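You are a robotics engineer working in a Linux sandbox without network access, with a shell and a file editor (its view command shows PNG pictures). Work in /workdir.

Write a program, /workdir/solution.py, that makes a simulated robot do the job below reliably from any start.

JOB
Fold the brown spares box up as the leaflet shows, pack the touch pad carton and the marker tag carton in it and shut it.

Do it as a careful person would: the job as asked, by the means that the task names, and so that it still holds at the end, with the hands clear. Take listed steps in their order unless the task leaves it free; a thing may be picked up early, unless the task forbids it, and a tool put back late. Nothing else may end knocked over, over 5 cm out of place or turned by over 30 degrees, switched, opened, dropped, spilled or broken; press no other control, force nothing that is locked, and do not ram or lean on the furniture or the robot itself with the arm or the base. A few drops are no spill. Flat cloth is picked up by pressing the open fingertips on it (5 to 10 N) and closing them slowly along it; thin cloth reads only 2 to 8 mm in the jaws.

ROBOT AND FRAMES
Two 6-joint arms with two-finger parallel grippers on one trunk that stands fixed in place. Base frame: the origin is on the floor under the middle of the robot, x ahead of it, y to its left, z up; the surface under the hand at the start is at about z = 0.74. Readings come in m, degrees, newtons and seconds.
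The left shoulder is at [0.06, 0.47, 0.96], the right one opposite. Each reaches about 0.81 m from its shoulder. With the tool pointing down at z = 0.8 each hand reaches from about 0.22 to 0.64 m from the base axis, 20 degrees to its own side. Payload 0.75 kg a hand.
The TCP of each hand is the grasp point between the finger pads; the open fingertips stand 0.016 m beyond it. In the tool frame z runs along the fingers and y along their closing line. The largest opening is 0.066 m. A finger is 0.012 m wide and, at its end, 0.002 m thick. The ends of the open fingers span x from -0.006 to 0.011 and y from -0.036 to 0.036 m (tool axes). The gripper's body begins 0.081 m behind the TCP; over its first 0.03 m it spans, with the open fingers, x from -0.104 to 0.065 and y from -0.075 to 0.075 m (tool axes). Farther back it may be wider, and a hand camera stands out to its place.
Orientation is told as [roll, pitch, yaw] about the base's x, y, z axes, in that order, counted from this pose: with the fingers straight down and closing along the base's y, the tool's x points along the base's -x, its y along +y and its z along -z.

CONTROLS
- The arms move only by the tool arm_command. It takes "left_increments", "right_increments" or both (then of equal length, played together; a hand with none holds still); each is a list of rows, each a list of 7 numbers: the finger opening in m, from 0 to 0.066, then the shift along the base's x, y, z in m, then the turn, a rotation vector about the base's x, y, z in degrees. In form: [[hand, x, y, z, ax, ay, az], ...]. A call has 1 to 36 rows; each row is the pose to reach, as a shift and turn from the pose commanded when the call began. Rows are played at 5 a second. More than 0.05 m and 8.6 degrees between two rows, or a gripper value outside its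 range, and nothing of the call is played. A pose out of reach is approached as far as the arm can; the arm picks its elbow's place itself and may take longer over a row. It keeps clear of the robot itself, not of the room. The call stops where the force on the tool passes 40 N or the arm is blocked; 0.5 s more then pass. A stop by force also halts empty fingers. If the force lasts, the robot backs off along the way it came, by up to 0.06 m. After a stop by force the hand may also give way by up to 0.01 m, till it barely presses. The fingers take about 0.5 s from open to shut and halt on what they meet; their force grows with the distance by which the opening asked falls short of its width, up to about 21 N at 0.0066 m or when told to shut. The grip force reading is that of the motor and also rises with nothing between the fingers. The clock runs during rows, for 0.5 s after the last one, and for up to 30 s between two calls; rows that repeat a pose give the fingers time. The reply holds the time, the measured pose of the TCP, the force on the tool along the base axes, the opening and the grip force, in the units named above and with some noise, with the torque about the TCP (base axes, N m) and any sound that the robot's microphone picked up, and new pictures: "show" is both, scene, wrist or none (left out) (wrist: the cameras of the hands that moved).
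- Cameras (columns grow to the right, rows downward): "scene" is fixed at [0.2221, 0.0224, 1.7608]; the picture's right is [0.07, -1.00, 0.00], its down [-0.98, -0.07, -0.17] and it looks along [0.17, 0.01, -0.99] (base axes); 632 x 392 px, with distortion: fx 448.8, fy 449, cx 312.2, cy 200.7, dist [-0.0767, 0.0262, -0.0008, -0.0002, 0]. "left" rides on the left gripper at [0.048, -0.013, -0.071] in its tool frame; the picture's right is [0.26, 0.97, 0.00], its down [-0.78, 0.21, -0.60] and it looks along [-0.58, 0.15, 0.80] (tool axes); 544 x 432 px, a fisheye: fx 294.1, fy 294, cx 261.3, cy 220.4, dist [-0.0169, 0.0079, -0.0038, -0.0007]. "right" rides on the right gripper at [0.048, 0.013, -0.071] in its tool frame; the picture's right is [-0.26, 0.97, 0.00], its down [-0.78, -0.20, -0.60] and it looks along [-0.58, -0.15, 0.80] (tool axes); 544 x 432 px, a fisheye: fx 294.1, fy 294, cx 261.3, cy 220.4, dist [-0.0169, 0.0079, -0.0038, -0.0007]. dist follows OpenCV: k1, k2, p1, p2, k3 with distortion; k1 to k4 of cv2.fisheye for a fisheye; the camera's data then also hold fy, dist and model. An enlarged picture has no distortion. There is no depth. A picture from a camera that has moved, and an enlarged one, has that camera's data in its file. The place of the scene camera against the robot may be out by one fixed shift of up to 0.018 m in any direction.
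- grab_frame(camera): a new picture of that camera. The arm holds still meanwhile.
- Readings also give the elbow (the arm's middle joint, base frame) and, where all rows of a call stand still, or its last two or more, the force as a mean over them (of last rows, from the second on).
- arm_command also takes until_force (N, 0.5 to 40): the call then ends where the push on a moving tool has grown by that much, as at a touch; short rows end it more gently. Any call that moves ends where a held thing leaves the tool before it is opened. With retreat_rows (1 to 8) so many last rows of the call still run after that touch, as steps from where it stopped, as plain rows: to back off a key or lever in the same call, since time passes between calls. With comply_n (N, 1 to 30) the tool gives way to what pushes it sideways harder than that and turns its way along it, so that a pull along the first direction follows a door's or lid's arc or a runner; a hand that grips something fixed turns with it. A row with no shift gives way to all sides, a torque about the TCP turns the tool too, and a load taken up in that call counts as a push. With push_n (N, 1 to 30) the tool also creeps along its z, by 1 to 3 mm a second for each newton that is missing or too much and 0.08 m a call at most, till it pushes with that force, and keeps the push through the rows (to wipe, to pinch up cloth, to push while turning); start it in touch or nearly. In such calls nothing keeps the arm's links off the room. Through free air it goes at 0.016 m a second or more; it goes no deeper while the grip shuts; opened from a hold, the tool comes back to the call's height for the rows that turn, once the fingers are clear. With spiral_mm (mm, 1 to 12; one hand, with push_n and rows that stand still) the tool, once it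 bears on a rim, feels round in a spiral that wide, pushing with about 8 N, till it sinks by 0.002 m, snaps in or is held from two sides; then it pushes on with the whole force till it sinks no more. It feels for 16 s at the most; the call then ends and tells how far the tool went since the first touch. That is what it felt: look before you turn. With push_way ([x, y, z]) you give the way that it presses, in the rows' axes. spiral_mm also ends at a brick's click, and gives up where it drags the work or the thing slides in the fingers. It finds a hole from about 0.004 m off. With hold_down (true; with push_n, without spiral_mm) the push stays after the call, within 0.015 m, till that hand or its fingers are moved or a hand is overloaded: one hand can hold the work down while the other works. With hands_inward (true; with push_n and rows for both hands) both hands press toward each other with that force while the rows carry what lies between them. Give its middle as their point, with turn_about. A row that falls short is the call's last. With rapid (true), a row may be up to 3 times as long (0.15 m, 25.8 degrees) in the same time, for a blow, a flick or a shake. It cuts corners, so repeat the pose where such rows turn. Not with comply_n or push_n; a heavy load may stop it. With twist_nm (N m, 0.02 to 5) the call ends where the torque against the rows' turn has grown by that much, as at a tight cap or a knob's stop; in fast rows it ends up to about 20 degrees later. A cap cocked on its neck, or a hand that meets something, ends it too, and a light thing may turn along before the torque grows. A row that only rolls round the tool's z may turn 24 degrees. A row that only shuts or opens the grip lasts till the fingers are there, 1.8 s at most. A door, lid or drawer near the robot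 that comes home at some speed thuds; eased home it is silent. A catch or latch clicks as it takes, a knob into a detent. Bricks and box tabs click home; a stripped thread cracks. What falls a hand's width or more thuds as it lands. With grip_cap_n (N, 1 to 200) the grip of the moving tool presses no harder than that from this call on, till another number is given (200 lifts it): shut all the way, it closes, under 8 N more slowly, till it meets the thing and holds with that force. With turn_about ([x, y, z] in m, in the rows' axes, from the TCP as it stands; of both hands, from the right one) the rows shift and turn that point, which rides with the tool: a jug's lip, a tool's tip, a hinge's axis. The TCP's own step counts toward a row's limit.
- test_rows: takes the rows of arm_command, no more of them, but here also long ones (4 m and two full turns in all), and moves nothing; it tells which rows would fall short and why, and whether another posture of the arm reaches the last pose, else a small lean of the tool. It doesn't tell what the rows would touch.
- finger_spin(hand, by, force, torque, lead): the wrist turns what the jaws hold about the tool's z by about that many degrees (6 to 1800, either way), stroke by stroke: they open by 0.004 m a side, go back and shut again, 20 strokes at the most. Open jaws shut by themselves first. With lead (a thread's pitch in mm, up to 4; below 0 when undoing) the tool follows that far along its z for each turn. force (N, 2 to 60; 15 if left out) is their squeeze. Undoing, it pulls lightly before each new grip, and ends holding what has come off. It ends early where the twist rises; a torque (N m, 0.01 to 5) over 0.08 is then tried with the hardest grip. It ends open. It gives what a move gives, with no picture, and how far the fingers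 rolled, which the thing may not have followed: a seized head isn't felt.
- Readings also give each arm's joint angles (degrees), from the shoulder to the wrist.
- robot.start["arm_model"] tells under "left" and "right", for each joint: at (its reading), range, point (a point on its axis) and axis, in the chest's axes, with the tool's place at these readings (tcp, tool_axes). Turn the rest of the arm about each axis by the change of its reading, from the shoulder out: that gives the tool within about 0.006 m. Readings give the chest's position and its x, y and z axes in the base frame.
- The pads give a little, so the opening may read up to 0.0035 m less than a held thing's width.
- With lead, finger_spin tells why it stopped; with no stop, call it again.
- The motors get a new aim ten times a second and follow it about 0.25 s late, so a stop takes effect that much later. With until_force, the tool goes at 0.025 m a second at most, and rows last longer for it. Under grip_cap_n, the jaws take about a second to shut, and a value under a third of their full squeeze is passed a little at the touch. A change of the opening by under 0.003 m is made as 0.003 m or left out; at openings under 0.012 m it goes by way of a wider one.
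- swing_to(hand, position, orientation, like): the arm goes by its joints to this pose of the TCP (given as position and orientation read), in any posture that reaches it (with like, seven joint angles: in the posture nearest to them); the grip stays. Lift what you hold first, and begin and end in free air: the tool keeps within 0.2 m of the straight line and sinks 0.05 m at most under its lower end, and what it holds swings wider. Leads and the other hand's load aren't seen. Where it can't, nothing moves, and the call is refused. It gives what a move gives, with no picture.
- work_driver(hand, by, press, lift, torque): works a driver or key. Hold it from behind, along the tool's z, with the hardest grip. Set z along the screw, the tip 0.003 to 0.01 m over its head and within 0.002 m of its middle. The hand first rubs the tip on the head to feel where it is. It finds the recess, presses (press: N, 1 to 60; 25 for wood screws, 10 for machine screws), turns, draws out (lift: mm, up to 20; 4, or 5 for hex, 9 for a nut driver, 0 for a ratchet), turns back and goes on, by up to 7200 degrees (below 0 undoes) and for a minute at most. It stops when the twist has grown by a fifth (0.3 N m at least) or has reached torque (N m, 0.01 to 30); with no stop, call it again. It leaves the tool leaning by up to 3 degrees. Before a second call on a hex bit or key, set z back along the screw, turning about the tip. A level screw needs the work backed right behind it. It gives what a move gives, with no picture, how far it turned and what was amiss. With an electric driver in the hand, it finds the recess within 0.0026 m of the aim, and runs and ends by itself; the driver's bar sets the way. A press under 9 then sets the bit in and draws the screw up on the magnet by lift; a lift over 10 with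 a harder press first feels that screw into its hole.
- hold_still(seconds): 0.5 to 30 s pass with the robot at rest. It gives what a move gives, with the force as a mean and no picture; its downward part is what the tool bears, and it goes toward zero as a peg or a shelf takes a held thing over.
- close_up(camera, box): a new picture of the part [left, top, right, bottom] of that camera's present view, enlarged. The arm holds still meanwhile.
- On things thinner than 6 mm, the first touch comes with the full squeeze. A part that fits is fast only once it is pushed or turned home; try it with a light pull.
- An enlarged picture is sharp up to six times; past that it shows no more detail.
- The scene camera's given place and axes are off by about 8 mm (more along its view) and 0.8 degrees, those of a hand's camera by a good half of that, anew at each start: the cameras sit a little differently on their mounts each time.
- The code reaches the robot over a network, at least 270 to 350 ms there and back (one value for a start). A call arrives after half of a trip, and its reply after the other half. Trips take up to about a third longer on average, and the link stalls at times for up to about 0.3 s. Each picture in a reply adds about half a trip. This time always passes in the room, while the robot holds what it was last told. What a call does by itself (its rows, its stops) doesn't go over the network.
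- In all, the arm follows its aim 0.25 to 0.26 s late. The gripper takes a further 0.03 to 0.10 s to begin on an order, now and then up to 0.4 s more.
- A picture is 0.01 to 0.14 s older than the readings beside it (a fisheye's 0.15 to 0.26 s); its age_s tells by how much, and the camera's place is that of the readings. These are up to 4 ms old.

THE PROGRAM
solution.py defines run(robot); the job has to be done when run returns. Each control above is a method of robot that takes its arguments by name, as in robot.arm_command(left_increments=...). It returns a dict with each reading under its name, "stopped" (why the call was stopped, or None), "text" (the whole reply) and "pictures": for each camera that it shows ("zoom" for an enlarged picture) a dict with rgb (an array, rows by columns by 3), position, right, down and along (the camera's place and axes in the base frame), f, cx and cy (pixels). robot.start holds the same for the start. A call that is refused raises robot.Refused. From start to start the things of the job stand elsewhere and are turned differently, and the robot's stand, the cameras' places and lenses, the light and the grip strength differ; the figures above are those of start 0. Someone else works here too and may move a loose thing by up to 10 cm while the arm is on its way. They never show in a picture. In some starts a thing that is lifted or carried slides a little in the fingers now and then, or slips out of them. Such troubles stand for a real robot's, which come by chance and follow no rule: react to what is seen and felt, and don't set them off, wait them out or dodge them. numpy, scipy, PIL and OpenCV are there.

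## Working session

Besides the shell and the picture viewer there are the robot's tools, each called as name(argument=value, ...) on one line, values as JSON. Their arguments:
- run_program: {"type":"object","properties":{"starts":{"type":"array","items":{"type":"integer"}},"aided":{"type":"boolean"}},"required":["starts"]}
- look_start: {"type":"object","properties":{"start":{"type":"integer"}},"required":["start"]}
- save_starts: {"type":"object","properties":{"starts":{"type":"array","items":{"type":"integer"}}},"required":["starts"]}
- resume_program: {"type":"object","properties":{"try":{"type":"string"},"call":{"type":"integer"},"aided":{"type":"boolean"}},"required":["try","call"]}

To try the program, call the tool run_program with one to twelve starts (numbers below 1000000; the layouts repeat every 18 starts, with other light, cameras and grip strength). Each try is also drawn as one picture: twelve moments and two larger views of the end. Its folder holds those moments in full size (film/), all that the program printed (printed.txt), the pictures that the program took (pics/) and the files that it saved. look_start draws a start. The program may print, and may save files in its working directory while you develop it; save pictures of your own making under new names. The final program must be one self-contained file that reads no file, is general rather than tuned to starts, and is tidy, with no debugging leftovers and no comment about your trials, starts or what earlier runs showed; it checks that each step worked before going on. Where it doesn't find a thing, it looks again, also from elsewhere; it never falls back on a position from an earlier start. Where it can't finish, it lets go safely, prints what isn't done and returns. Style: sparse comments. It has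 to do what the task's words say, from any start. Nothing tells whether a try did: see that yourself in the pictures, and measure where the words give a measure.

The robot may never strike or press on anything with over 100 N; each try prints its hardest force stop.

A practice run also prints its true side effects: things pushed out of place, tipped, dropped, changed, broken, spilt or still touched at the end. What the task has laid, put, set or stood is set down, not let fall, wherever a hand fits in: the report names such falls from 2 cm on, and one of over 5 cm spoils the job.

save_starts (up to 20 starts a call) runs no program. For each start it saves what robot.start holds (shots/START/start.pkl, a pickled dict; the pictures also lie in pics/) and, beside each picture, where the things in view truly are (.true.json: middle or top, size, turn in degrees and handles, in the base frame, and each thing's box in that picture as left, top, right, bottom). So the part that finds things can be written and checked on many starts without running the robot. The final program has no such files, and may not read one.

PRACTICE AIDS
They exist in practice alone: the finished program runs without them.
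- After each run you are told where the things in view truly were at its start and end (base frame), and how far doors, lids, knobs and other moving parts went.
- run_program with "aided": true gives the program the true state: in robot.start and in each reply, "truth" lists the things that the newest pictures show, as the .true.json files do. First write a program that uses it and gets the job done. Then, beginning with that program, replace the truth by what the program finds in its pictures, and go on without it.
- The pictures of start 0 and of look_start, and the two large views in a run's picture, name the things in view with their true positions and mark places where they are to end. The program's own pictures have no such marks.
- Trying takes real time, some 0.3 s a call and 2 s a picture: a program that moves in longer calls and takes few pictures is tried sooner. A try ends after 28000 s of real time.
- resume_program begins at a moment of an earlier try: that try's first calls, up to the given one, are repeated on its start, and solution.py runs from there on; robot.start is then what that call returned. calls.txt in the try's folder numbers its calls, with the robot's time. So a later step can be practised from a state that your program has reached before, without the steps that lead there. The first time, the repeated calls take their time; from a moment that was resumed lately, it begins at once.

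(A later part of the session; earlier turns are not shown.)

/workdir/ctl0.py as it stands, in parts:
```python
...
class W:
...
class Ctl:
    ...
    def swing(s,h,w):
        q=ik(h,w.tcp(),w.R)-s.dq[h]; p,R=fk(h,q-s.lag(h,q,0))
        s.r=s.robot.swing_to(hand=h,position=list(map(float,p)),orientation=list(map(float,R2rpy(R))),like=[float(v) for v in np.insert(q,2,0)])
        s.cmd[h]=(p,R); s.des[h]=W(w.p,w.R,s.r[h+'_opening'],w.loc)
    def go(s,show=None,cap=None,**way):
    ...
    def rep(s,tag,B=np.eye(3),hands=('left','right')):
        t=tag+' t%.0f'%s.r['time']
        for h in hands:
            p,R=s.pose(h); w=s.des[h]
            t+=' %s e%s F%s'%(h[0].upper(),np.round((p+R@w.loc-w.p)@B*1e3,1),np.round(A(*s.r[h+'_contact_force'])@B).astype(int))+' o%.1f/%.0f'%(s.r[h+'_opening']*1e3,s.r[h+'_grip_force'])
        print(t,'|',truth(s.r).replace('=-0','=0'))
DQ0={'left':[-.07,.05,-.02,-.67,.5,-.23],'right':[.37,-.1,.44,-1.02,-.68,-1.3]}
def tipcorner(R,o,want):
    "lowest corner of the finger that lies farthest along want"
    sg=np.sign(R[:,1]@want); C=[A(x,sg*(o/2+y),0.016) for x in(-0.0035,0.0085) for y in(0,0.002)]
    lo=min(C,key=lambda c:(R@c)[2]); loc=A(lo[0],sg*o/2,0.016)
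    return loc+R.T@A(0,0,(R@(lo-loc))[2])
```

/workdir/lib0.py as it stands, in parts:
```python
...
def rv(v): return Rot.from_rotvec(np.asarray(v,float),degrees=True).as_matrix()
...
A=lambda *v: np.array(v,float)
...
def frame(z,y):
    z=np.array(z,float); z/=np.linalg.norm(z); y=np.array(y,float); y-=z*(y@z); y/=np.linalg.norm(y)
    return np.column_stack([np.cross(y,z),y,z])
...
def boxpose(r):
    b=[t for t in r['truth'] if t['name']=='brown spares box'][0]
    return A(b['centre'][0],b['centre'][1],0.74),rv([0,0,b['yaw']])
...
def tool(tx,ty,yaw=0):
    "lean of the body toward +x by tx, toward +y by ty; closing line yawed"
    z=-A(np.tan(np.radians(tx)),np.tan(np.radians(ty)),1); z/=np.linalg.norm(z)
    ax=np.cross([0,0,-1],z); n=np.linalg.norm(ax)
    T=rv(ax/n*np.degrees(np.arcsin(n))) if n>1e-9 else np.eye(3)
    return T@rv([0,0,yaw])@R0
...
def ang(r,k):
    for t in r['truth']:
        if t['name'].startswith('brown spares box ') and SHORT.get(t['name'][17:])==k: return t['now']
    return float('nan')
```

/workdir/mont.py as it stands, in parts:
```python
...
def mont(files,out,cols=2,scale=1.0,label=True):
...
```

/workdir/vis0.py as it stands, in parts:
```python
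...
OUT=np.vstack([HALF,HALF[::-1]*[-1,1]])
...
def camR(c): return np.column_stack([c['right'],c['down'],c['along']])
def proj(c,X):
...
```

```bash
cd /workdir
cat > e5.py <<'EOF'
def run(robot):
    g=Ctl(robot,DQ0); o=A(0.3532,0.09,0.741); B=rv([0,0,7.14]); H=['left']
    def P(tip,R,op,loc=(0.0025,0,0.016),**k): return W(o+B@A(*tip)/1e3,B@R,op,loc,**k)
    g.swing('right',W((0.3,-0.3,0.95),tool(0,-10,30),0.066))
    RF=frame(tool(0,3)[:,2],[1,0,0]); R=lambda a: rv([0,-a,0])@RF
    lx=tipcorner(RF,0.066,A(1,0,0))[0]; la=lambda op:A(lx,-op/2,0.016)
    g.swing('left',P((76,40,100),R(-3),0.066,la(0.066)))
    for cap,f,top in ((8,18,20),(9,24,35),(11,28,35),(13,30,35)):
      o[:2]=boxpose(g.r)[0][:2]; F=(0,0,-f)
      g.go(left=[P((73,40,15),R(-4),0.066,la(0.066),wait=5),P((73,40,3),R(-4),0.066,la(0.066),step=0.004),P((73,40,2),R(-4),0.066,la(0.066),F=F)])
      g.go(left=[P((73,40,2),R(-4),0.0,la(0.062),wait=5,F=F)],cap=cap,show='wrist'); g.rep('pinch',B,H)
      op=g.r['left_opening']
      g.go(left=[P((73,40,2),R(top),0.0,la(op),F=F)],show='wrist'); g.rep('a%g'%top,B,H)
      op=g.r['left_opening']
      g.go(left=[P((73,40,20),R(top),0.066,la(op),wait=3),P((73,40,20),R(0),0.066,la(0.066))],show='wrist'); g.rep('rel',B,[])
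      if ang(g.r,'Rs')>5: break
    else: return
    g.r=robot.hold_still(seconds=10); g.rep('wait',B,[])
    o[:2]=boxpose(g.r)[0][:2]
    for a in (0,15,30,45):
        g.go(left=[P((84,40,5),R(-5),0.066,la(0.058)),P((84,40,3),R(0),0.0,la(0.004),step=0.004,wait=3),P((84,40,3),R(a),0.0,la(0.004))],show='wrist',cap=20); g.rep('clamp%g'%a,B,H)
        g.go(left=[P((84,40,5),R(a),0.04,la(0.004),wait=3),P((84,40,5),R(0),0.066,la(0.004))]); g.rep('  rel',B,[])
    for k in range(2):
        g.r=robot.hold_still(seconds=20); g.rep('wait',B,[])
EOF
cat lib0.py ctl0.py e5.py > solution.py
```

```text
(no output)
```

run_program(starts=[0], aided=true)

```text
start 0: the program ran to its end; ended at 52 s after 18 calls; force stops 0; side effects: none; picture: runs/010_start0/film.png
truly, at the start (base frame, m): brown spares box middle [0.353, 0.09, 0.741], turned 7.0 degrees; touch pad carton middle [0.399, -0.21, 0.749], turned 90.0 degrees; brown spares box inside top [0.353, 0.092, 0.743], turned 7.0 degrees; marker tag carton middle [0.566, -0.256, 0.749], turned 21.0 degrees; tennis ball middle [0.31, -0.326, 0.777], turned -84.0 degrees; brown spares box inner wall middle [0.374, -0.079, 0.741], turned to 0.0 degrees (shut 90.0, open 0.0); brown spares box wall top middle [0.371, -0.052, 0.741], turned to -0.0 degrees (shut 90.0, open 0.0); small black dish middle [0.31, -0.326, 0.75], turned -84.0 degrees; brown spares box front wall middle [0.368, -0.025, 0.741], turned to -0.0 degrees (shut 90.0, open 0.0); brown spares box left front ear middle [0.258, -0.04, 0.741], turned to -0.0 degrees (shut 90.0, open 0.0); brown spares box right front ear middle [0.477, -0.013, 0.741], turned to -0.0 degrees (shut 90.0, open 0.0); brown spares box left side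 middle [0.243, 0.076, 0.741], turned to 0.0 degrees (shut 90.0, open 0.0); brown spares box left back ear middle [0.229, 0.19, 0.741], turned to 0.0 degrees (shut 90.0, open 0.0); brown spares box back wall middle [0.339, 0.205, 0.741], turned to -0.0 degrees (shut 90.0, open 0.0); brown spares box right side middle [0.463, 0.104, 0.741], turned to 0.0 degrees (shut 90.0, open 0.0); brown spares box right back ear middle [0.448, 0.218, 0.741], turned to 0.0 degrees (shut 90.0, open 0.0)
truly, at the end (base frame, m): brown spares box middle [0.278, 0.082, 0.741], turned 4.0 degrees; touch pad carton middle [0.399, -0.21, 0.749], turned 90.0 degrees; brown spares box inside top [0.278, 0.084, 0.743], turned 4.0 degrees; marker tag carton middle [0.566, -0.256, 0.749], turned 21.0 degrees; brown spares box right side middle [0.388, 0.09, 0.742], turned to 0.4 degrees (shut 90.0, open 0.0); brown spares box right back ear middle [0.38, 0.205, 0.742], turned to 0.4 degrees (shut 90.0, open 0.0); brown spares box back wall middle [0.27, 0.198, 0.741], turned to -0.0 degrees (shut 90.0, open 0.0); brown spares box right front ear middle [0.396, -0.027, 0.742], turned to 0.4 degrees (shut 90.0, open 0.0); tennis ball middle [0.31, -0.326, 0.777], turned -84.0 degrees; brown spares box right lid wing middle [0.362, 0.318, 0.742], turned to 0.1 degrees (shut 90.0, open 0.0); brown spares box front wall middle [0.286, -0.033, 0.742], turned to 0.1 degrees (shut 90.0, open 0.0); small black dish middle [0.31, -0.326, 0.75], turned -84.0 degrees; brown spares box wall top middle [0.288, -0.06, 0.742], turned to -0.1 degrees (shut 90.0, open 0.0); brown spares box lid middle [0.262, 0.308, 0.741], turned to 0.0 degrees (shut 90.0, open 0.0); brown spares box left side middle [0.167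, 0.075, 0.742], turned to 0.1 degrees (shut 90.0, open 0.0); brown spares box inner wall middle [0.289, -0.087, 0.742], turned to -0.0 degrees (shut 90.0, open 0.0)
truly, parts that move: brown spares box inner wall turns from 90 (shut) to 0 (open) degrees: 0 at the start, 0 to 0 on the way, -0 at the end; brown spares box wall top turns from 90 (shut) to 0 (open) degrees: -0 at the start, -0.1 to -0 on the way, -0.1 at the end; brown spares box front wall turns from 90 (shut) to 0 (open) degrees: -0 at the start, -0 to 0.2 on the way, 0.1 at the end; brown spares box left front ear turns from 90 (shut) to 0 (open) degrees: -0 at the start, -0 to -0 on the way, -0 at the end; brown spares box right front ear turns from 90 (shut) to 0 (open) degrees: -0 at the start, -0 to 0.4 on the way, 0.4 at the end; brown spares box left side turns from 90 (shut) to 0 (open) degrees: 0 at the start, 0 to 0.1 on the way, 0.1 at the end; brown spares box left back ear turns from 90 (shut) to 0 (open) degrees: 0 at the start, 0 to 0.2 on the way, 0.2 at the end; brown spares box back wall turns from 90 (shut) to 0 (open) degrees: -0 at the start, -0 to 0.2 on the way, -0 at the end
pinch t10 L e[2.5 1.1 0.3] F[ 2 -6 15] o59.2/8 | box [0.356, 0.09, 0.741] 7.0 t0 
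a20 t12 L e[-5.6  0.2 -2.6] F[ 2 -4  9] o38.2/0 | box [0.357, 0.09, 0.741] 7.0 t0 
rel t15 | box [0.348, 0.091, 0.741] 7.0 t0 
pinch t20 L e[1.6 0.2 0.4] F[-1 -1 14] o57.4/8 | box [0.349, 0.091, 0.741] 7.0 t0 
a35 t24 L e[-15.2   4.  -12.1] F[0 0 2] o0.8/1 | box [0.35, 0.094, 0.741] 7.0 t0 
rel t27 | box [0.322, 0.087, 0.742] 5.0 t0 
pinch t33 L e[ 0.7  2.4 -0.1] F[-4  1 28] o61.2/10 | box [0.323, 0.087, 0.741] 5.0 t0 
a35 t36 L e[-17.8   3.  -14.9] F[-1 -3 12] o0.0/0 | box [0.331, 0.09, 0.741] 6.0 t0 
rel t39 | box [0.301, 0.084, 0.741] 5.0 t0 
pinch t45 L e[1.4 0.7 0.2] F[-3 -1 27] o59.4/12 | box [0.301, 0.084, 0.741] 5.0 t0 
a35 t48 L e[-17.5   2.3 -14. ] F[ 1 -3 14] o0.0/0 | box [0.308, 0.088, 0.741] 5.0 t0 
rel t51 | box [0.278, 0.082, 0.741] 4.0 t0
```

```bash
cd /workdir && ls && cat lib0.py ctl0.py
```

```text
cal0.pkl
cal0.py
cal1.py
cal9.pkl
ctl0.py
e1.py
e2.py
e3.py
e4.py
e5.py
fing0.py
geo_fit.py
lib0.py
mont.py
pics
rect0.py
runs
shots
solution.py
start0
sysid.py
sysid2.py
sysid3.py
true_pose.json
v
vis0.py
import json, numpy as np
from scipy.spatial.transform import Rotation as Rot
R0=np.diag([-1.,1,-1])
def rpy2R(o): return Rot.from_euler('xyz',o,degrees=True).as_matrix()@R0
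def R2rpy(R): return Rot.from_matrix(R@R0).as_euler('xyz',degrees=True)
def rv(v): return Rot.from_rotvec(np.asarray(v,float),degrees=True).as_matrix()
def logR(R): return Rot.from_matrix(R).as_rotvec(degrees=True)
A=lambda *v: np.array(v,float)
np.set_printoptions(precision=4,suppress=True,linewidth=200)
class Rig:
    def __init__(s,robot):
        s.robot=robot; s.r=robot.start
        s.cmd={h:[A(*s.r[h+'_position']),rpy2R(s.r[h+'_orientation']),s.r[h+'_opening']] for h in('left','right')}
    def pos(s,h): return A(*s.r[h+'_position'])
    def rot(s,h): return rpy2R(s.r[h+'_orientation'])
    def swing(s,h,p,R):
        s.r=s.robot.swing_to(hand=h,position=list(map(float,p)),orientation=list(map(float,R2rpy(R))))
        s.cmd[h][:2]=[np.array(p,float),R]
    def go(s,step=0.02,astep=7,**kw):
        way={h:kw.pop(h) for h in('left','right') if h in kw}
        n=max(len(w) for w in way.values())
        cur={h:list(s.cmd[h]) for h in way}; seq={h:[] for h in way}
        for i in range(n):
            tg={}
            for h,w in way.items():
                t=w[min(i,len(w)-1)]; t=list(t)+[None]*(3-len(t))
                tg[h]=[c if v is None else v for v,c in zip(t,cur[h])]
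            m=max(1,max(int(np.ceil(max(np.linalg.norm(tg[h][0]-cur[h][0])/step,np.linalg.norm(logR(tg[h][1]@cur[h][1].T))/astep))) for h in way))
            for h in way:
                for k in range(1,m+1):
                    f=k/m
                    seq[h].append([cur[h][0]+(tg[h][0]-cur[h][0])*f,rv(logR(tg[h][1]@cur[h][1].T)*f)@cur[h][1],tg[h][2]])
            cur=tg
        N=len(seq[h])
        show=kw.pop('show',None)
        for a in range(0,N,36):
            args=dict(kw)
            for h in way:
                c=s.cmd[h]
                args[h+'_increments']=[[float(q[2]),*map(float,q[0]-c[0]),*map(float,logR(q[1]@c[1].T))] for q in seq[h][a:a+36]]
                s.cmd[h]=list(seq[h][a:a+36][-1])
            if show and a+36>=N: args['show']=show
            s.r=s.robot.arm_command(**args)
            if s.r['stopped']:
                print('STOPPED',s.r['stopped']); break
        return s.r
    def rep(s,tag=''):
        for h in('left','right'):
            print(tag,'t=%.1f'%s.r['time'],h,'p',s.pos(h),'err mm',np.round((s.pos(h)-s.cmd[h][0])*1e3,1),'deg',np.round(logR(s.rot(h)@s.cmd[h][1].T),1),'F',s.r[h+'_contact_force'],'o',s.r[h+'_opening'],s.r[h+'_grip_force'])
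def frame(z,y):
    z=np.array(z,float); z/=np.linalg.norm(z); y=np.array(y,float); y-=z*(y@z); y/=np.linalg.norm(y)
    return np.column_stack([np.cross(y,z),y,z])
import warnings; warnings.filterwarnings('ignore')
SHORT={'left side':'Ls','right side':'Rs','left front ear':'LF','right front ear':'RF','left back ear':'LB','right back ear':'RB','front wall':'fw','wall top':'wt','inner wall':'iw','back wall':'bw','lid':'lid','left lid wing':'Lw','right lid wing':'Rw','lid flap':'fl'}
def truth(r):
    T={t['name']:t for t in r.get('truth') or []}
    b=T.get('brown spares box')
    s='box %s %s t%s '%(b['centre'],b['yaw'],b['tilt']) if b else ''
    return s+' '.join('%s=%.0f'%(v,T['brown spares box '+k]['now']) for k,v in SHORT.items() if 'brown spares box '+k in T and abs(T['brown spares box '+k]['now'])>0.8)
def boxpose(r):
    b=[t for t in r['truth'] if t['name']=='brown spares box'][0]
    return A(b['centre'][0],b['centre'][1],0.74),rv([0,0,b['yaw']])
def zoom(robot,p,w=60):
    c=robot.start['pictures']['scene']; d=p-c['position']
    u=c['cx']+c['f']*(d@c['right'])/(d@c['along']); v=c['cy']+c['f']*(d@c['down'])/(d@c['along'])
    return robot.close_up(camera='scene',box=[int(u-w*1.6),int(v-w),int(u+w*1.6),int(v+w)])
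def tool(tx,ty,yaw=0):
    "lean of the body toward +x by tx, toward +y by ty; closing line yawed"
    z=-A(np.tan(np.radians(tx)),np.tan(np.radians(ty)),1); z/=np.linalg.norm(z)
    ax=np.cross([0,0,-1],z); n=np.linalg.norm(ax)
    T=rv(ax/n*np.degrees(np.arcsin(n))) if n>1e-9 else np.eye(3)
    return T@rv([0,0,yaw])@R0
SIGN={'left':1,'right':-1}
def _ry(a): c,s=np.cos(a),np.sin(a); return np.array([[c,0,s],[0,1,0],[-s,0,c]])
def _rz(a): c,s=np.cos(a),np.sin(a); return np.array([[c,-s,0],[s,c,0],[0,0,1]])
UP=A(0.05955,0,0.3); L2=0.3; L3=0.1997
def fk(h,q,full=False):
    s=SIGN[h]; q=np.radians(q); S=A(0.06,0.47*s,0.96)
    R1=_rz(-s*q[0]); R2=R1@_ry(q[1]); E=S+R2@UP; R3=R2@_ry(q[2]); W=E+R3[:,2]*L2
    R4=R3@_rz(-s*q[3]); R5=R4@_ry(q[4]); R6=R5@_rz(-s*q[5]); p=W+R6[:,2]*L3
    if full: return p,R6,[S,S,E,W,W,W],[-s*R1[:,2],R2[:,1],R3[:,1],-s*R4[:,2],R5[:,1],-s*R6[:,2]]
    return p,R6
def ik(h,p,R,flip=False):
    s=SIGN[h]; d=p-R[:,2]*L3-A(0.06,0.47*s,0.96); L1=np.linalg.norm(UP); off=np.arctan2(UP[0],UP[2])
    yaw=np.arctan2(d[1],d[0]); r=np.hypot(d[0],d[1]); D=np.linalg.norm(d)
    if D>=L1+L2: return None
    b=np.arccos((D*D-L1*L1-L2*L2)/(2*L1*L2))
    a=np.arctan2(r,d[2])-np.arctan2(L2*np.sin(b),L1+L2*np.cos(b))
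    q1,q2=a-off,b+off
    M=(_rz(yaw)@_ry(q1+q2)).T@R
    sg=-1 if flip else 1
    q4=sg*np.arccos(np.clip(M[2,2],-1,1)); q3=np.arctan2(sg*M[1,2],sg*M[0,2]); q5=np.arctan2(sg*M[2,1],-sg*M[2,0])
    return np.degrees([-s*yaw,q1,q2,-s*q3,q4,-s*q5])
def joints(r,h): return A(*r[h+'_joint angles'])[[0,1,3,4,5,6]]
def ang(r,k):
    for t in r['truth']:
        if t['name'].startswith('brown spares box ') and SHORT.get(t['name'][17:])==k: return t['now']
    return float('nan')
def grav(h,q):
    p,R,O,Z=fk(h,q,True); S,E,W=O[0],O[2],O[3]
    ms=[(0.8,(S+E)/2,2),(0.75,(E+W)/2,3),(0.85,W+R[:,2]*0.09-R[:,0]*0.012,6)]
    return A(*[sum(np.cross(c-O[j],[0,0,-9.81*m])@Z[j] for m,c,n in ms if j<n) for j in range(6)])
class W:
    "tool point loc at world point p, with orientation R and opening o"
    def __init__(s,p,R,o,loc=(0.0025,0,0.016),step=0.02,wait=0,jump=True,F=(0,0,0)): s.F=np.array(F,float); s.jump=jump; s.p,s.R,s.o,s.loc,s.step,s.wait=np.array(p,float),R,o,np.array(loc,float),step,wait
    def tcp(s): return s.p-s.R@s.loc
class Ctl:
    def __init__(s,robot,dq,state=None):
        s.robot=robot; s.r=robot.start; s.dq={h:np.array(v,float) for h,v in dq.items()}
        s.cmd={}; s.des={}; s.sg={h:np.zeros(6) for h in SIGN}
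        if state: s.cmd,s.des,s.sg=state
    def q(s,h): return ik(h,A(*s.r[h+'_position']),rpy2R(s.r[h+'_orientation']))
    def pose(s,h): return fk(h,s.q(h)+s.dq[h])
    def lag(s,h,q,sg,F=None,loc=None):
        G=grav(h,q); T=np.zeros(6)
        if F is not None and np.any(F):
            p,R,O,Z=fk(h,q,True); T=A(*[np.cross(p+R@loc-O[j],F)@Z[j] for j in range(6)])
        return G*A(0,0.15,0.15,0.2,0.25,0)-T*A(0.8,0.15,0.15,3.5,1.0,3.5)-sg*(np.abs(G-T)*A(0,0.105,0.10,0,0,0)+A(0.1,0,0,0.12,0.17,0.12))
    def swing(s,h,w):
        q=ik(h,w.tcp(),w.R)-s.dq[h]; p,R=fk(h,q-s.lag(h,q,0))
        s.r=s.robot.swing_to(hand=h,position=list(map(float,p)),orientation=list(map(float,R2rpy(R))),like=[float(v) for v in np.insert(q,2,0)])
        s.cmd[h]=(p,R); s.des[h]=W(w.p,w.R,s.r[h+'_opening'],w.loc)
    def go(s,show=None,cap=None,**way):
        n=max(len(w) for w in way.values()); cur=dict(s.des); seq={h:[] for h in way}
        for i in range(n):
            tg={h:w[min(i,len(w)-1)] for h,w in way.items()}; m=1; d={}
            for h,t in tg.items():
                p0=cur[h].tcp()+cur[h].R@t.loc; d[h]=(p0,logR(t.R@cur[h].R.T))
                m=max(m,int(np.ceil(max(np.linalg.norm(t.p-p0)/t.step,np.linalg.norm(d[h][1])/5))))
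            for h,t in tg.items():
                p0,a=d[h]
                for f in list(np.arange(1,m+1)/m)+[1]*max(x.wait for x in tg.values()):
                    seq[h].append(W(p0+(t.p-p0)*f,rv(a*f)@cur[h].R,t.o if t.jump else min(max(cur[h].o+(t.o-cur[h].o)*f,0),0.066),t.loc,F=cur[h].F+(t.F-cur[h].F)*f))
            cur.update(tg)
        rows={}
        for h in way:
            ref=s.q(h); rows[h]=[]
            for w in seq[h]:
                q=ik(h,w.tcp(),w.R)
                assert q is not None and q[1]<69.5,('reach',h,w.p,q)
                q=q-s.dq[h]; d=q-ref; mv=np.abs(d)>0.06; s.sg[h]=np.where(mv,np.sign(d),s.sg[h]); ref=np.where(mv,q,ref)
                rows[h].append((*fk(h,q-s.lag(h,q,s.sg[h],w.F,w.loc)),w.o))
        N=len(rows[h])
        for a in range(0,N,36):
            args={}
            for h in way:
                p0,R0_=s.cmd[h]; part=rows[h][a:a+36]
                args[h+'_increments']=[[float(o),*map(float,p-p0),*map(float,logR(R@R0_.T))] for p,R,o in part]
                s.cmd[h]=part[-1][:2]
            if cap: args['grip_cap_n']=cap
            if show and a+36>=N: args['show']=show
            s.r=s.robot.arm_command(**args)
            if s.r['stopped']: print('STOPPED',s.r['stopped']); raise SystemExit
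        s.des=cur
        if 'sound' in s.r['text'] or 'hear' in s.r['text']: print([l for l in s.r['text'].split('\n') if 'sound' in l or 'hear' in l])
    def rep(s,tag,B=np.eye(3),hands=('left','right')):
        t=tag+' t%.0f'%s.r['time']
        for h in hands:
            p,R=s.pose(h); w=s.des[h]
            t+=' %s e%s F%s'%(h[0].upper(),np.round((p+R@w.loc-w.p)@B*1e3,1),np.round(A(*s.r[h+'_contact_force'])@B).astype(int))+' o%.1f/%.0f'%(s.r[h+'_opening']*1e3,s.r[h+'_grip_force'])
        print(t,'|',truth(s.r).replace('=-0','=0'))
DQ0={'left':[-.07,.05,-.02,-.67,.5,-.23],'right':[.37,-.1,.44,-1.02,-.68,-1.3]}
def tipcorner(R,o,want):
    "lowest corner of the finger that lies farthest along want"
    sg=np.sign(R[:,1]@want); C=[A(x,sg*(o/2+y),0.016) for x in(-0.0035,0.0085) for y in(0,0.002)]
    lo=min(C,key=lambda c:(R@c)[2]); loc=A(lo[0],sg*o/2,0.016)
    return loc+R.T@A(0,0,(R@(lo-loc))[2])
```

```bash
cd /workdir && cat e5.py && cat vis0.py && cat cal1.py && cat mont.py
```

```text
def run(robot):
    g=Ctl(robot,DQ0); o=A(0.3532,0.09,0.741); B=rv([0,0,7.14]); H=['left']
    def P(tip,R,op,loc=(0.0025,0,0.016),**k): return W(o+B@A(*tip)/1e3,B@R,op,loc,**k)
    g.swing('right',W((0.3,-0.3,0.95),tool(0,-10,30),0.066))
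    RF=frame(tool(0,3)[:,2],[1,0,0]); R=lambda a: rv([0,-a,0])@RF
    lx=tipcorner(RF,0.066,A(1,0,0))[0]; la=lambda op:A(lx,-op/2,0.016)
    g.swing('left',P((76,40,100),R(-3),0.066,la(0.066)))
    for cap,f,top in ((8,18,20),(9,24,35),(11,28,35),(13,30,35)):
      o[:2]=boxpose(g.r)[0][:2]; F=(0,0,-f)
      g.go(left=[P((73,40,15),R(-4),0.066,la(0.066),wait=5),P((73,40,3),R(-4),0.066,la(0.066),step=0.004),P((73,40,2),R(-4),0.066,la(0.066),F=F)])
      g.go(left=[P((73,40,2),R(-4),0.0,la(0.062),wait=5,F=F)],cap=cap,show='wrist'); g.rep('pinch',B,H)
      op=g.r['left_opening']
      g.go(left=[P((73,40,2),R(top),0.0,la(op),F=F)],show='wrist'); g.rep('a%g'%top,B,H)
      op=g.r['left_opening']
      g.go(left=[P((73,40,20),R(top),0.066,la(op),wait=3),P((73,40,20),R(0),0.066,la(0.066))],show='wrist'); g.rep('rel',B,[])
      if ang(g.r,'Rs')>5: break
    else: return
    g.r=robot.hold_still(seconds=10); g.rep('wait',B,[])
    o[:2]=boxpose(g.r)[0][:2]
    for a in (0,15,30,45):
        g.go(left=[P((84,40,5),R(-5),0.066,la(0.058)),P((84,40,3),R(0),0.0,la(0.004),step=0.004,wait=3),P((84,40,3),R(a),0.0,la(0.004))],show='wrist',cap=20); g.rep('clamp%g'%a,B,H)
        g.go(left=[P((84,40,5),R(a),0.04,la(0.004),wait=3),P((84,40,5),R(0),0.066,la(0.004))]); g.rep('  rel',B,[])
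    for k in range(2):
        g.r=robot.hold_still(seconds=20); g.rep('wait',B,[])
import cv2
from scipy.optimize import least_squares
from scipy.ndimage import map_coordinates
HALF=np.array([(66,352.3),(77,312.8),(83,312.8),(83,305),(122,290),(122,188.5),(110,168),(101,157.5),(95,151.5),(88,147.5),(83,146),(83,139.7),(86.7,139.7),(90,143),(122.5,143),(133,124),(133,88.2),(134.8,88.2),(134.8,-88.2),(133,-88.2),(133,-130),(122.5,-148.5),(90,-148.5),(88,-140.5),(83.5,-140.5),(81,-193),(65,-193),(62,-196),(33,-196),(30,-193)])/1e3
OUT=np.vstack([HALF,HALF[::-1]*[-1,1]])
def outline(step=0.006):
    P,N=[],[]
    polys=[OUT]+[np.array([(29.5,-83),(29.5,-88),(66.5,-88),(66.5,-83)])/1e3+[d,0] for d in (0,-0.096)]
    for poly in polys:
      for a,b in zip(poly,np.roll(poly,-1,0)):
        L=np.linalg.norm(b-a)
        if L<0.009: continue
        n=max(1,int((L-0.006)/step)); t=(b-a)/L
        for f in (np.arange(n)+.5)/n: P.append(a+t*(0.003+(L-0.006)*f)); N.append([-t[1],t[0]])
    return np.c_[np.array(P),np.zeros(len(P))],np.c_[np.array(N),np.zeros(len(P))]
def camR(c): return np.column_stack([c['right'],c['down'],c['along']])
def proj(c,X):
    x,y,z=X[...,0],X[...,1],X[...,2]
    if c.get('model')=='fisheye':
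        r=np.hypot(x,y)+1e-12; t=np.arctan2(r,z); k=c['dist']; s=t*(1+t*t*(k[0]+t*t*(k[1]+t*t*(k[2]+t*t*k[3]))))/r; a,b=x*s,y*s
    else:
        z=np.maximum(z,1e-3); a,b=x/z,y/z
        if c.get('model')=='radial':
            k=c['dist']; r=np.minimum(a*a+b*b,2); s=1+r*(k[0]+r*(k[1]+r*k[4])); a,b=a*s+2*k[2]*a*b+k[3]*(r+2*a*a),b*s+k[2]*(r+2*b*b)+2*k[3]*a*b
    return np.stack([c['cx']+c['f']*a,c['cy']+c.get('fy',c['f'])*b],-1)
def fit_flat(c,Rc,pc,o,B,draw=False,ranges=(40,25,12,6,4,4)):
    im=c['rgb'].astype('f'); I=im.sum(2); S=cv2.GaussianBlur((im[...,0]-im[...,2])/(I+20),(0,0),0.8)
    dark=cv2.dilate((cv2.blur(I,(3,3))<0.42*np.percentile(I,75)).astype('u1'),np.ones((5,5)))
    P,N=outline(); P=o+P@B.T; N=N@B.T
    for w in ranges:
        X=P+np.where(((pc-P)*N).sum(1)>0,0,0.003)[:,None]*[0,0,1]
        u=proj(c,(X-pc)@Rc); T=np.cross(N,[0,0,1]); t=proj(c,(X+T*1e-3-pc)@Rc)-u; n=np.c_[-t[:,1],t[:,0]]; n/=np.linalg.norm(n,axis=1)[:,None]
        n*=np.sign(((proj(c,(X+N*1e-3-pc)@Rc)-u)*n).sum(1))[:,None]
        d=np.arange(-w-2,w+2.01,0.5); U=u[:,None]+n[:,None]*d[:,None]
        pr=map_coordinates(S,[U[...,1],U[...,0]],order=1); dk=map_coordinates(dark,[U[...,1],U[...,0]],order=0,cval=1)
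        g=(pr[:,:-6]-pr[:,6:])*(dk[:,:-6]==0)*(dk[:,6:]==0)*(dk[:,3:-3]==0)
        k=np.clip(g.argmax(1),1,g.shape[1]-2); i=np.arange(len(k)); g0,g1,g2=g[i,k-1],g[i,k],g[i,k+1]
        off=d[3:-3][k]+0.25*np.clip((g0-g2)/(g0-2*g1+g2-1e-9),-1,1); ok=(g1>0.05)&(g0>0)&(g2>0)
        if ok.sum()<15: return Rc,pc,0,9,None
        tgt=u+n*off[:,None]
        def res(x): return np.r_[((proj(c,(X[ok]-pc-x[:3]*1e-3)@(rv(x[3:])@Rc))-tgt[ok])*n[ok]).sum(1),x[:3]*0.03*w/4,x[3:]*0.1*w/4]
        s=least_squares(res,np.zeros(6),loss='cauchy',f_scale=w/6); pc=pc+s.x[:3]*1e-3; Rc=rv(s.x[3:])@Rc
    e=np.abs(s.fun[:-6]); v=None
    if draw:
        v=cv2.cvtColor(c['rgb'],cv2.COLOR_RGB2BGR)
        for a,k in zip(proj(c,(X-pc)@Rc),ok): cv2.circle(v,(int(a[0]),int(a[1])),1,(0,255,0) if k else (0,0,255),-1)
    return Rc,pc,(e<1).sum(),np.median(e),v
from lib0 import *
import pickle,sys
from scipy.optimize import least_squares
def grav(h,q):
    p,R,O,Z=fk(h,q,True); S,E,W=O[0],O[2],O[3]
    ms=[(0.8,(S+E)/2,2),(0.75,(E+W)/2,3),(0.85,W+R[:,2]*0.09-R[:,0]*0.012,6)]
    return A(*[sum(np.cross(c-O[j],[0,0,-9.81*m])@Z[j] for m,c,n in ms if j<n) for j in range(6)])
for st in (0,9):
  D=pickle.load(open(f'cal{st}.pkl','rb'))
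  for h in SIGN:
    L=[d for d in D if d[0]==h and d[2]>45]
    for mode in (0,1,2):
      def res(x):
        r=[]
        for _,q,n,e,pc,Rc,pc0,Rc0,p,R,qp in L:
            q=ik(h,p,R); g=grav(h,q)
            qt=q+x[:6]+(mode>0)*g*x[12:18]+(mode>1)*np.tanh(g/0.03)*x[18:24]
            pt,Rt=fk(h,qt); m=R.T@(pc0-p)+x[6:9]*1e-3; M=rv(x[9:12])@R.T@Rc0
            pp=pt+Rt@m; RR=Rt@M
            t=Rc0.T@(p-pc0)
            r+=[*((pp+RR@t-pc-Rc@t)*1e3),*(logR(RR@Rc.T)*3)]
        return np.r_[r,x[:6]*0.2,x[6:9]*0.1,x[9:12]*0.7,x[12:18]*0.3,x[18:]*0.5]
      s=least_squares(res,np.zeros(24),loss='soft_l1')
      r=s.fun[:6*len(L)].reshape(-1,6)
      print(st,h,len(L),'off',s.x[:6].round(2),'mount',s.x[6:12].round(1),'flex',s.x[12:18].round(2),'bl',s.x[18:].round(2),'res mm',r[:,:3].std(0).round(2),'deg',(r[:,3:].std(0)/3).round(2))
import sys,cv2,numpy as np
def mont(files,out,cols=2,scale=1.0,label=True):
    ims=[cv2.imread(f) if isinstance(f,str) else f for f in files]
    if label:
        for f,im in zip(files,ims):
            if isinstance(f,str): cv2.putText(im,f.split('/')[-1][:-4],(4,16),0,0.55,(0,255,255),2)
    h=max(i.shape[0] for i in ims); w=max(i.shape[1] for i in ims)
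    rows=(len(ims)+cols-1)//cols
    M=np.zeros((rows*h,cols*w,3),np.uint8)
    for k,i in enumerate(ims):
        M[k//cols*h:k//cols*h+i.shape[0],k%cols*w:k%cols*w+i.shape[1]]=i
    if scale!=1: M=cv2.resize(M,None,fx=scale,fy=scale,interpolation=cv2.INTER_AREA if scale<1 else cv2.INTER_CUBIC)
    cv2.imwrite(out,M)
if __name__=='__main__':
    mont(sys.argv[4:],sys.argv[1],int(sys.argv[2]),float(sys.argv[3]))
```

View /workdir/start0/pics/000_scene.png

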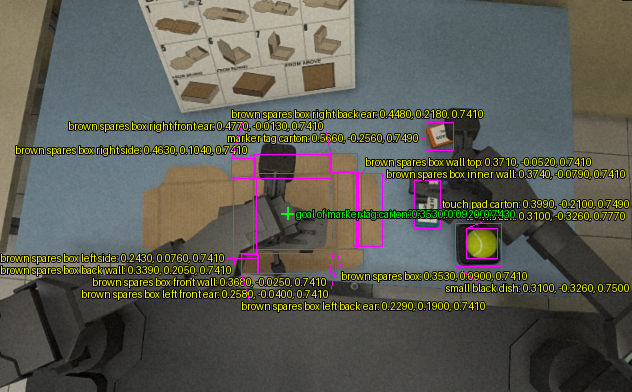

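```bash
cd /workdir && cat > topv.py <<'E'
from lib0 import *
exec(open('vis0.py').read())
import pickle
from mont import mont
TP=json.load(open('true_pose.json'))
ims=[]
for n in range(18):
    s=pickle.load(open(f'shots/{n}/start.pkl','rb')); c=s['pictures']['scene']
    res=0.0032
    xs=np.arange(0.95,0.0,-res); ys=np.arange(0.62,-0.62,-res)
    X,Y=np.meshgrid(xs,ys,indexing='ij'); P=np.stack([X,Y,0*X+0.74],-1)
    u=proj(c,(P-c['position'])@camR(c)).astype('f')
    im=cv2.remap(cv2.cvtColor(c['rgb'],cv2.COLOR_RGB2BGR),u[...,0],u[...,1],1)
    im=np.clip(im*(110/np.median(im[im>0])),0,255).astype('u1')
    px=lambda x,y:(int((0.62-y)/res),int((0.95-x)/res))
    for x in np.arange(0.1,0.91,0.1): cv2.line(im,px(x,0.62),px(x,0.58),(0,255,255),1); cv2.line(im,px(x,0.01),px(x,-0.01),(0,255,255),1)
    t=TP[str(n)] if isinstance(TP,dict) else TP[n]
    O=OUT@rv([0,0,t[2]])[:2,:2].T+t[:2]
    cv2.polylines(im,[np.array([px(*p) for p in O])],True,(0,0,255),1)
    cv2.putText(im,'%d: %.2f %.2f %.0f'%(n,*t[:3]),(60,14),0,0.5,(0,255,255),1)
    ims.append(im)
mont(ims,'v/a.png',cols=5)
E
rm -f v/a.png; python topv.py
```

```text
(no output)
```

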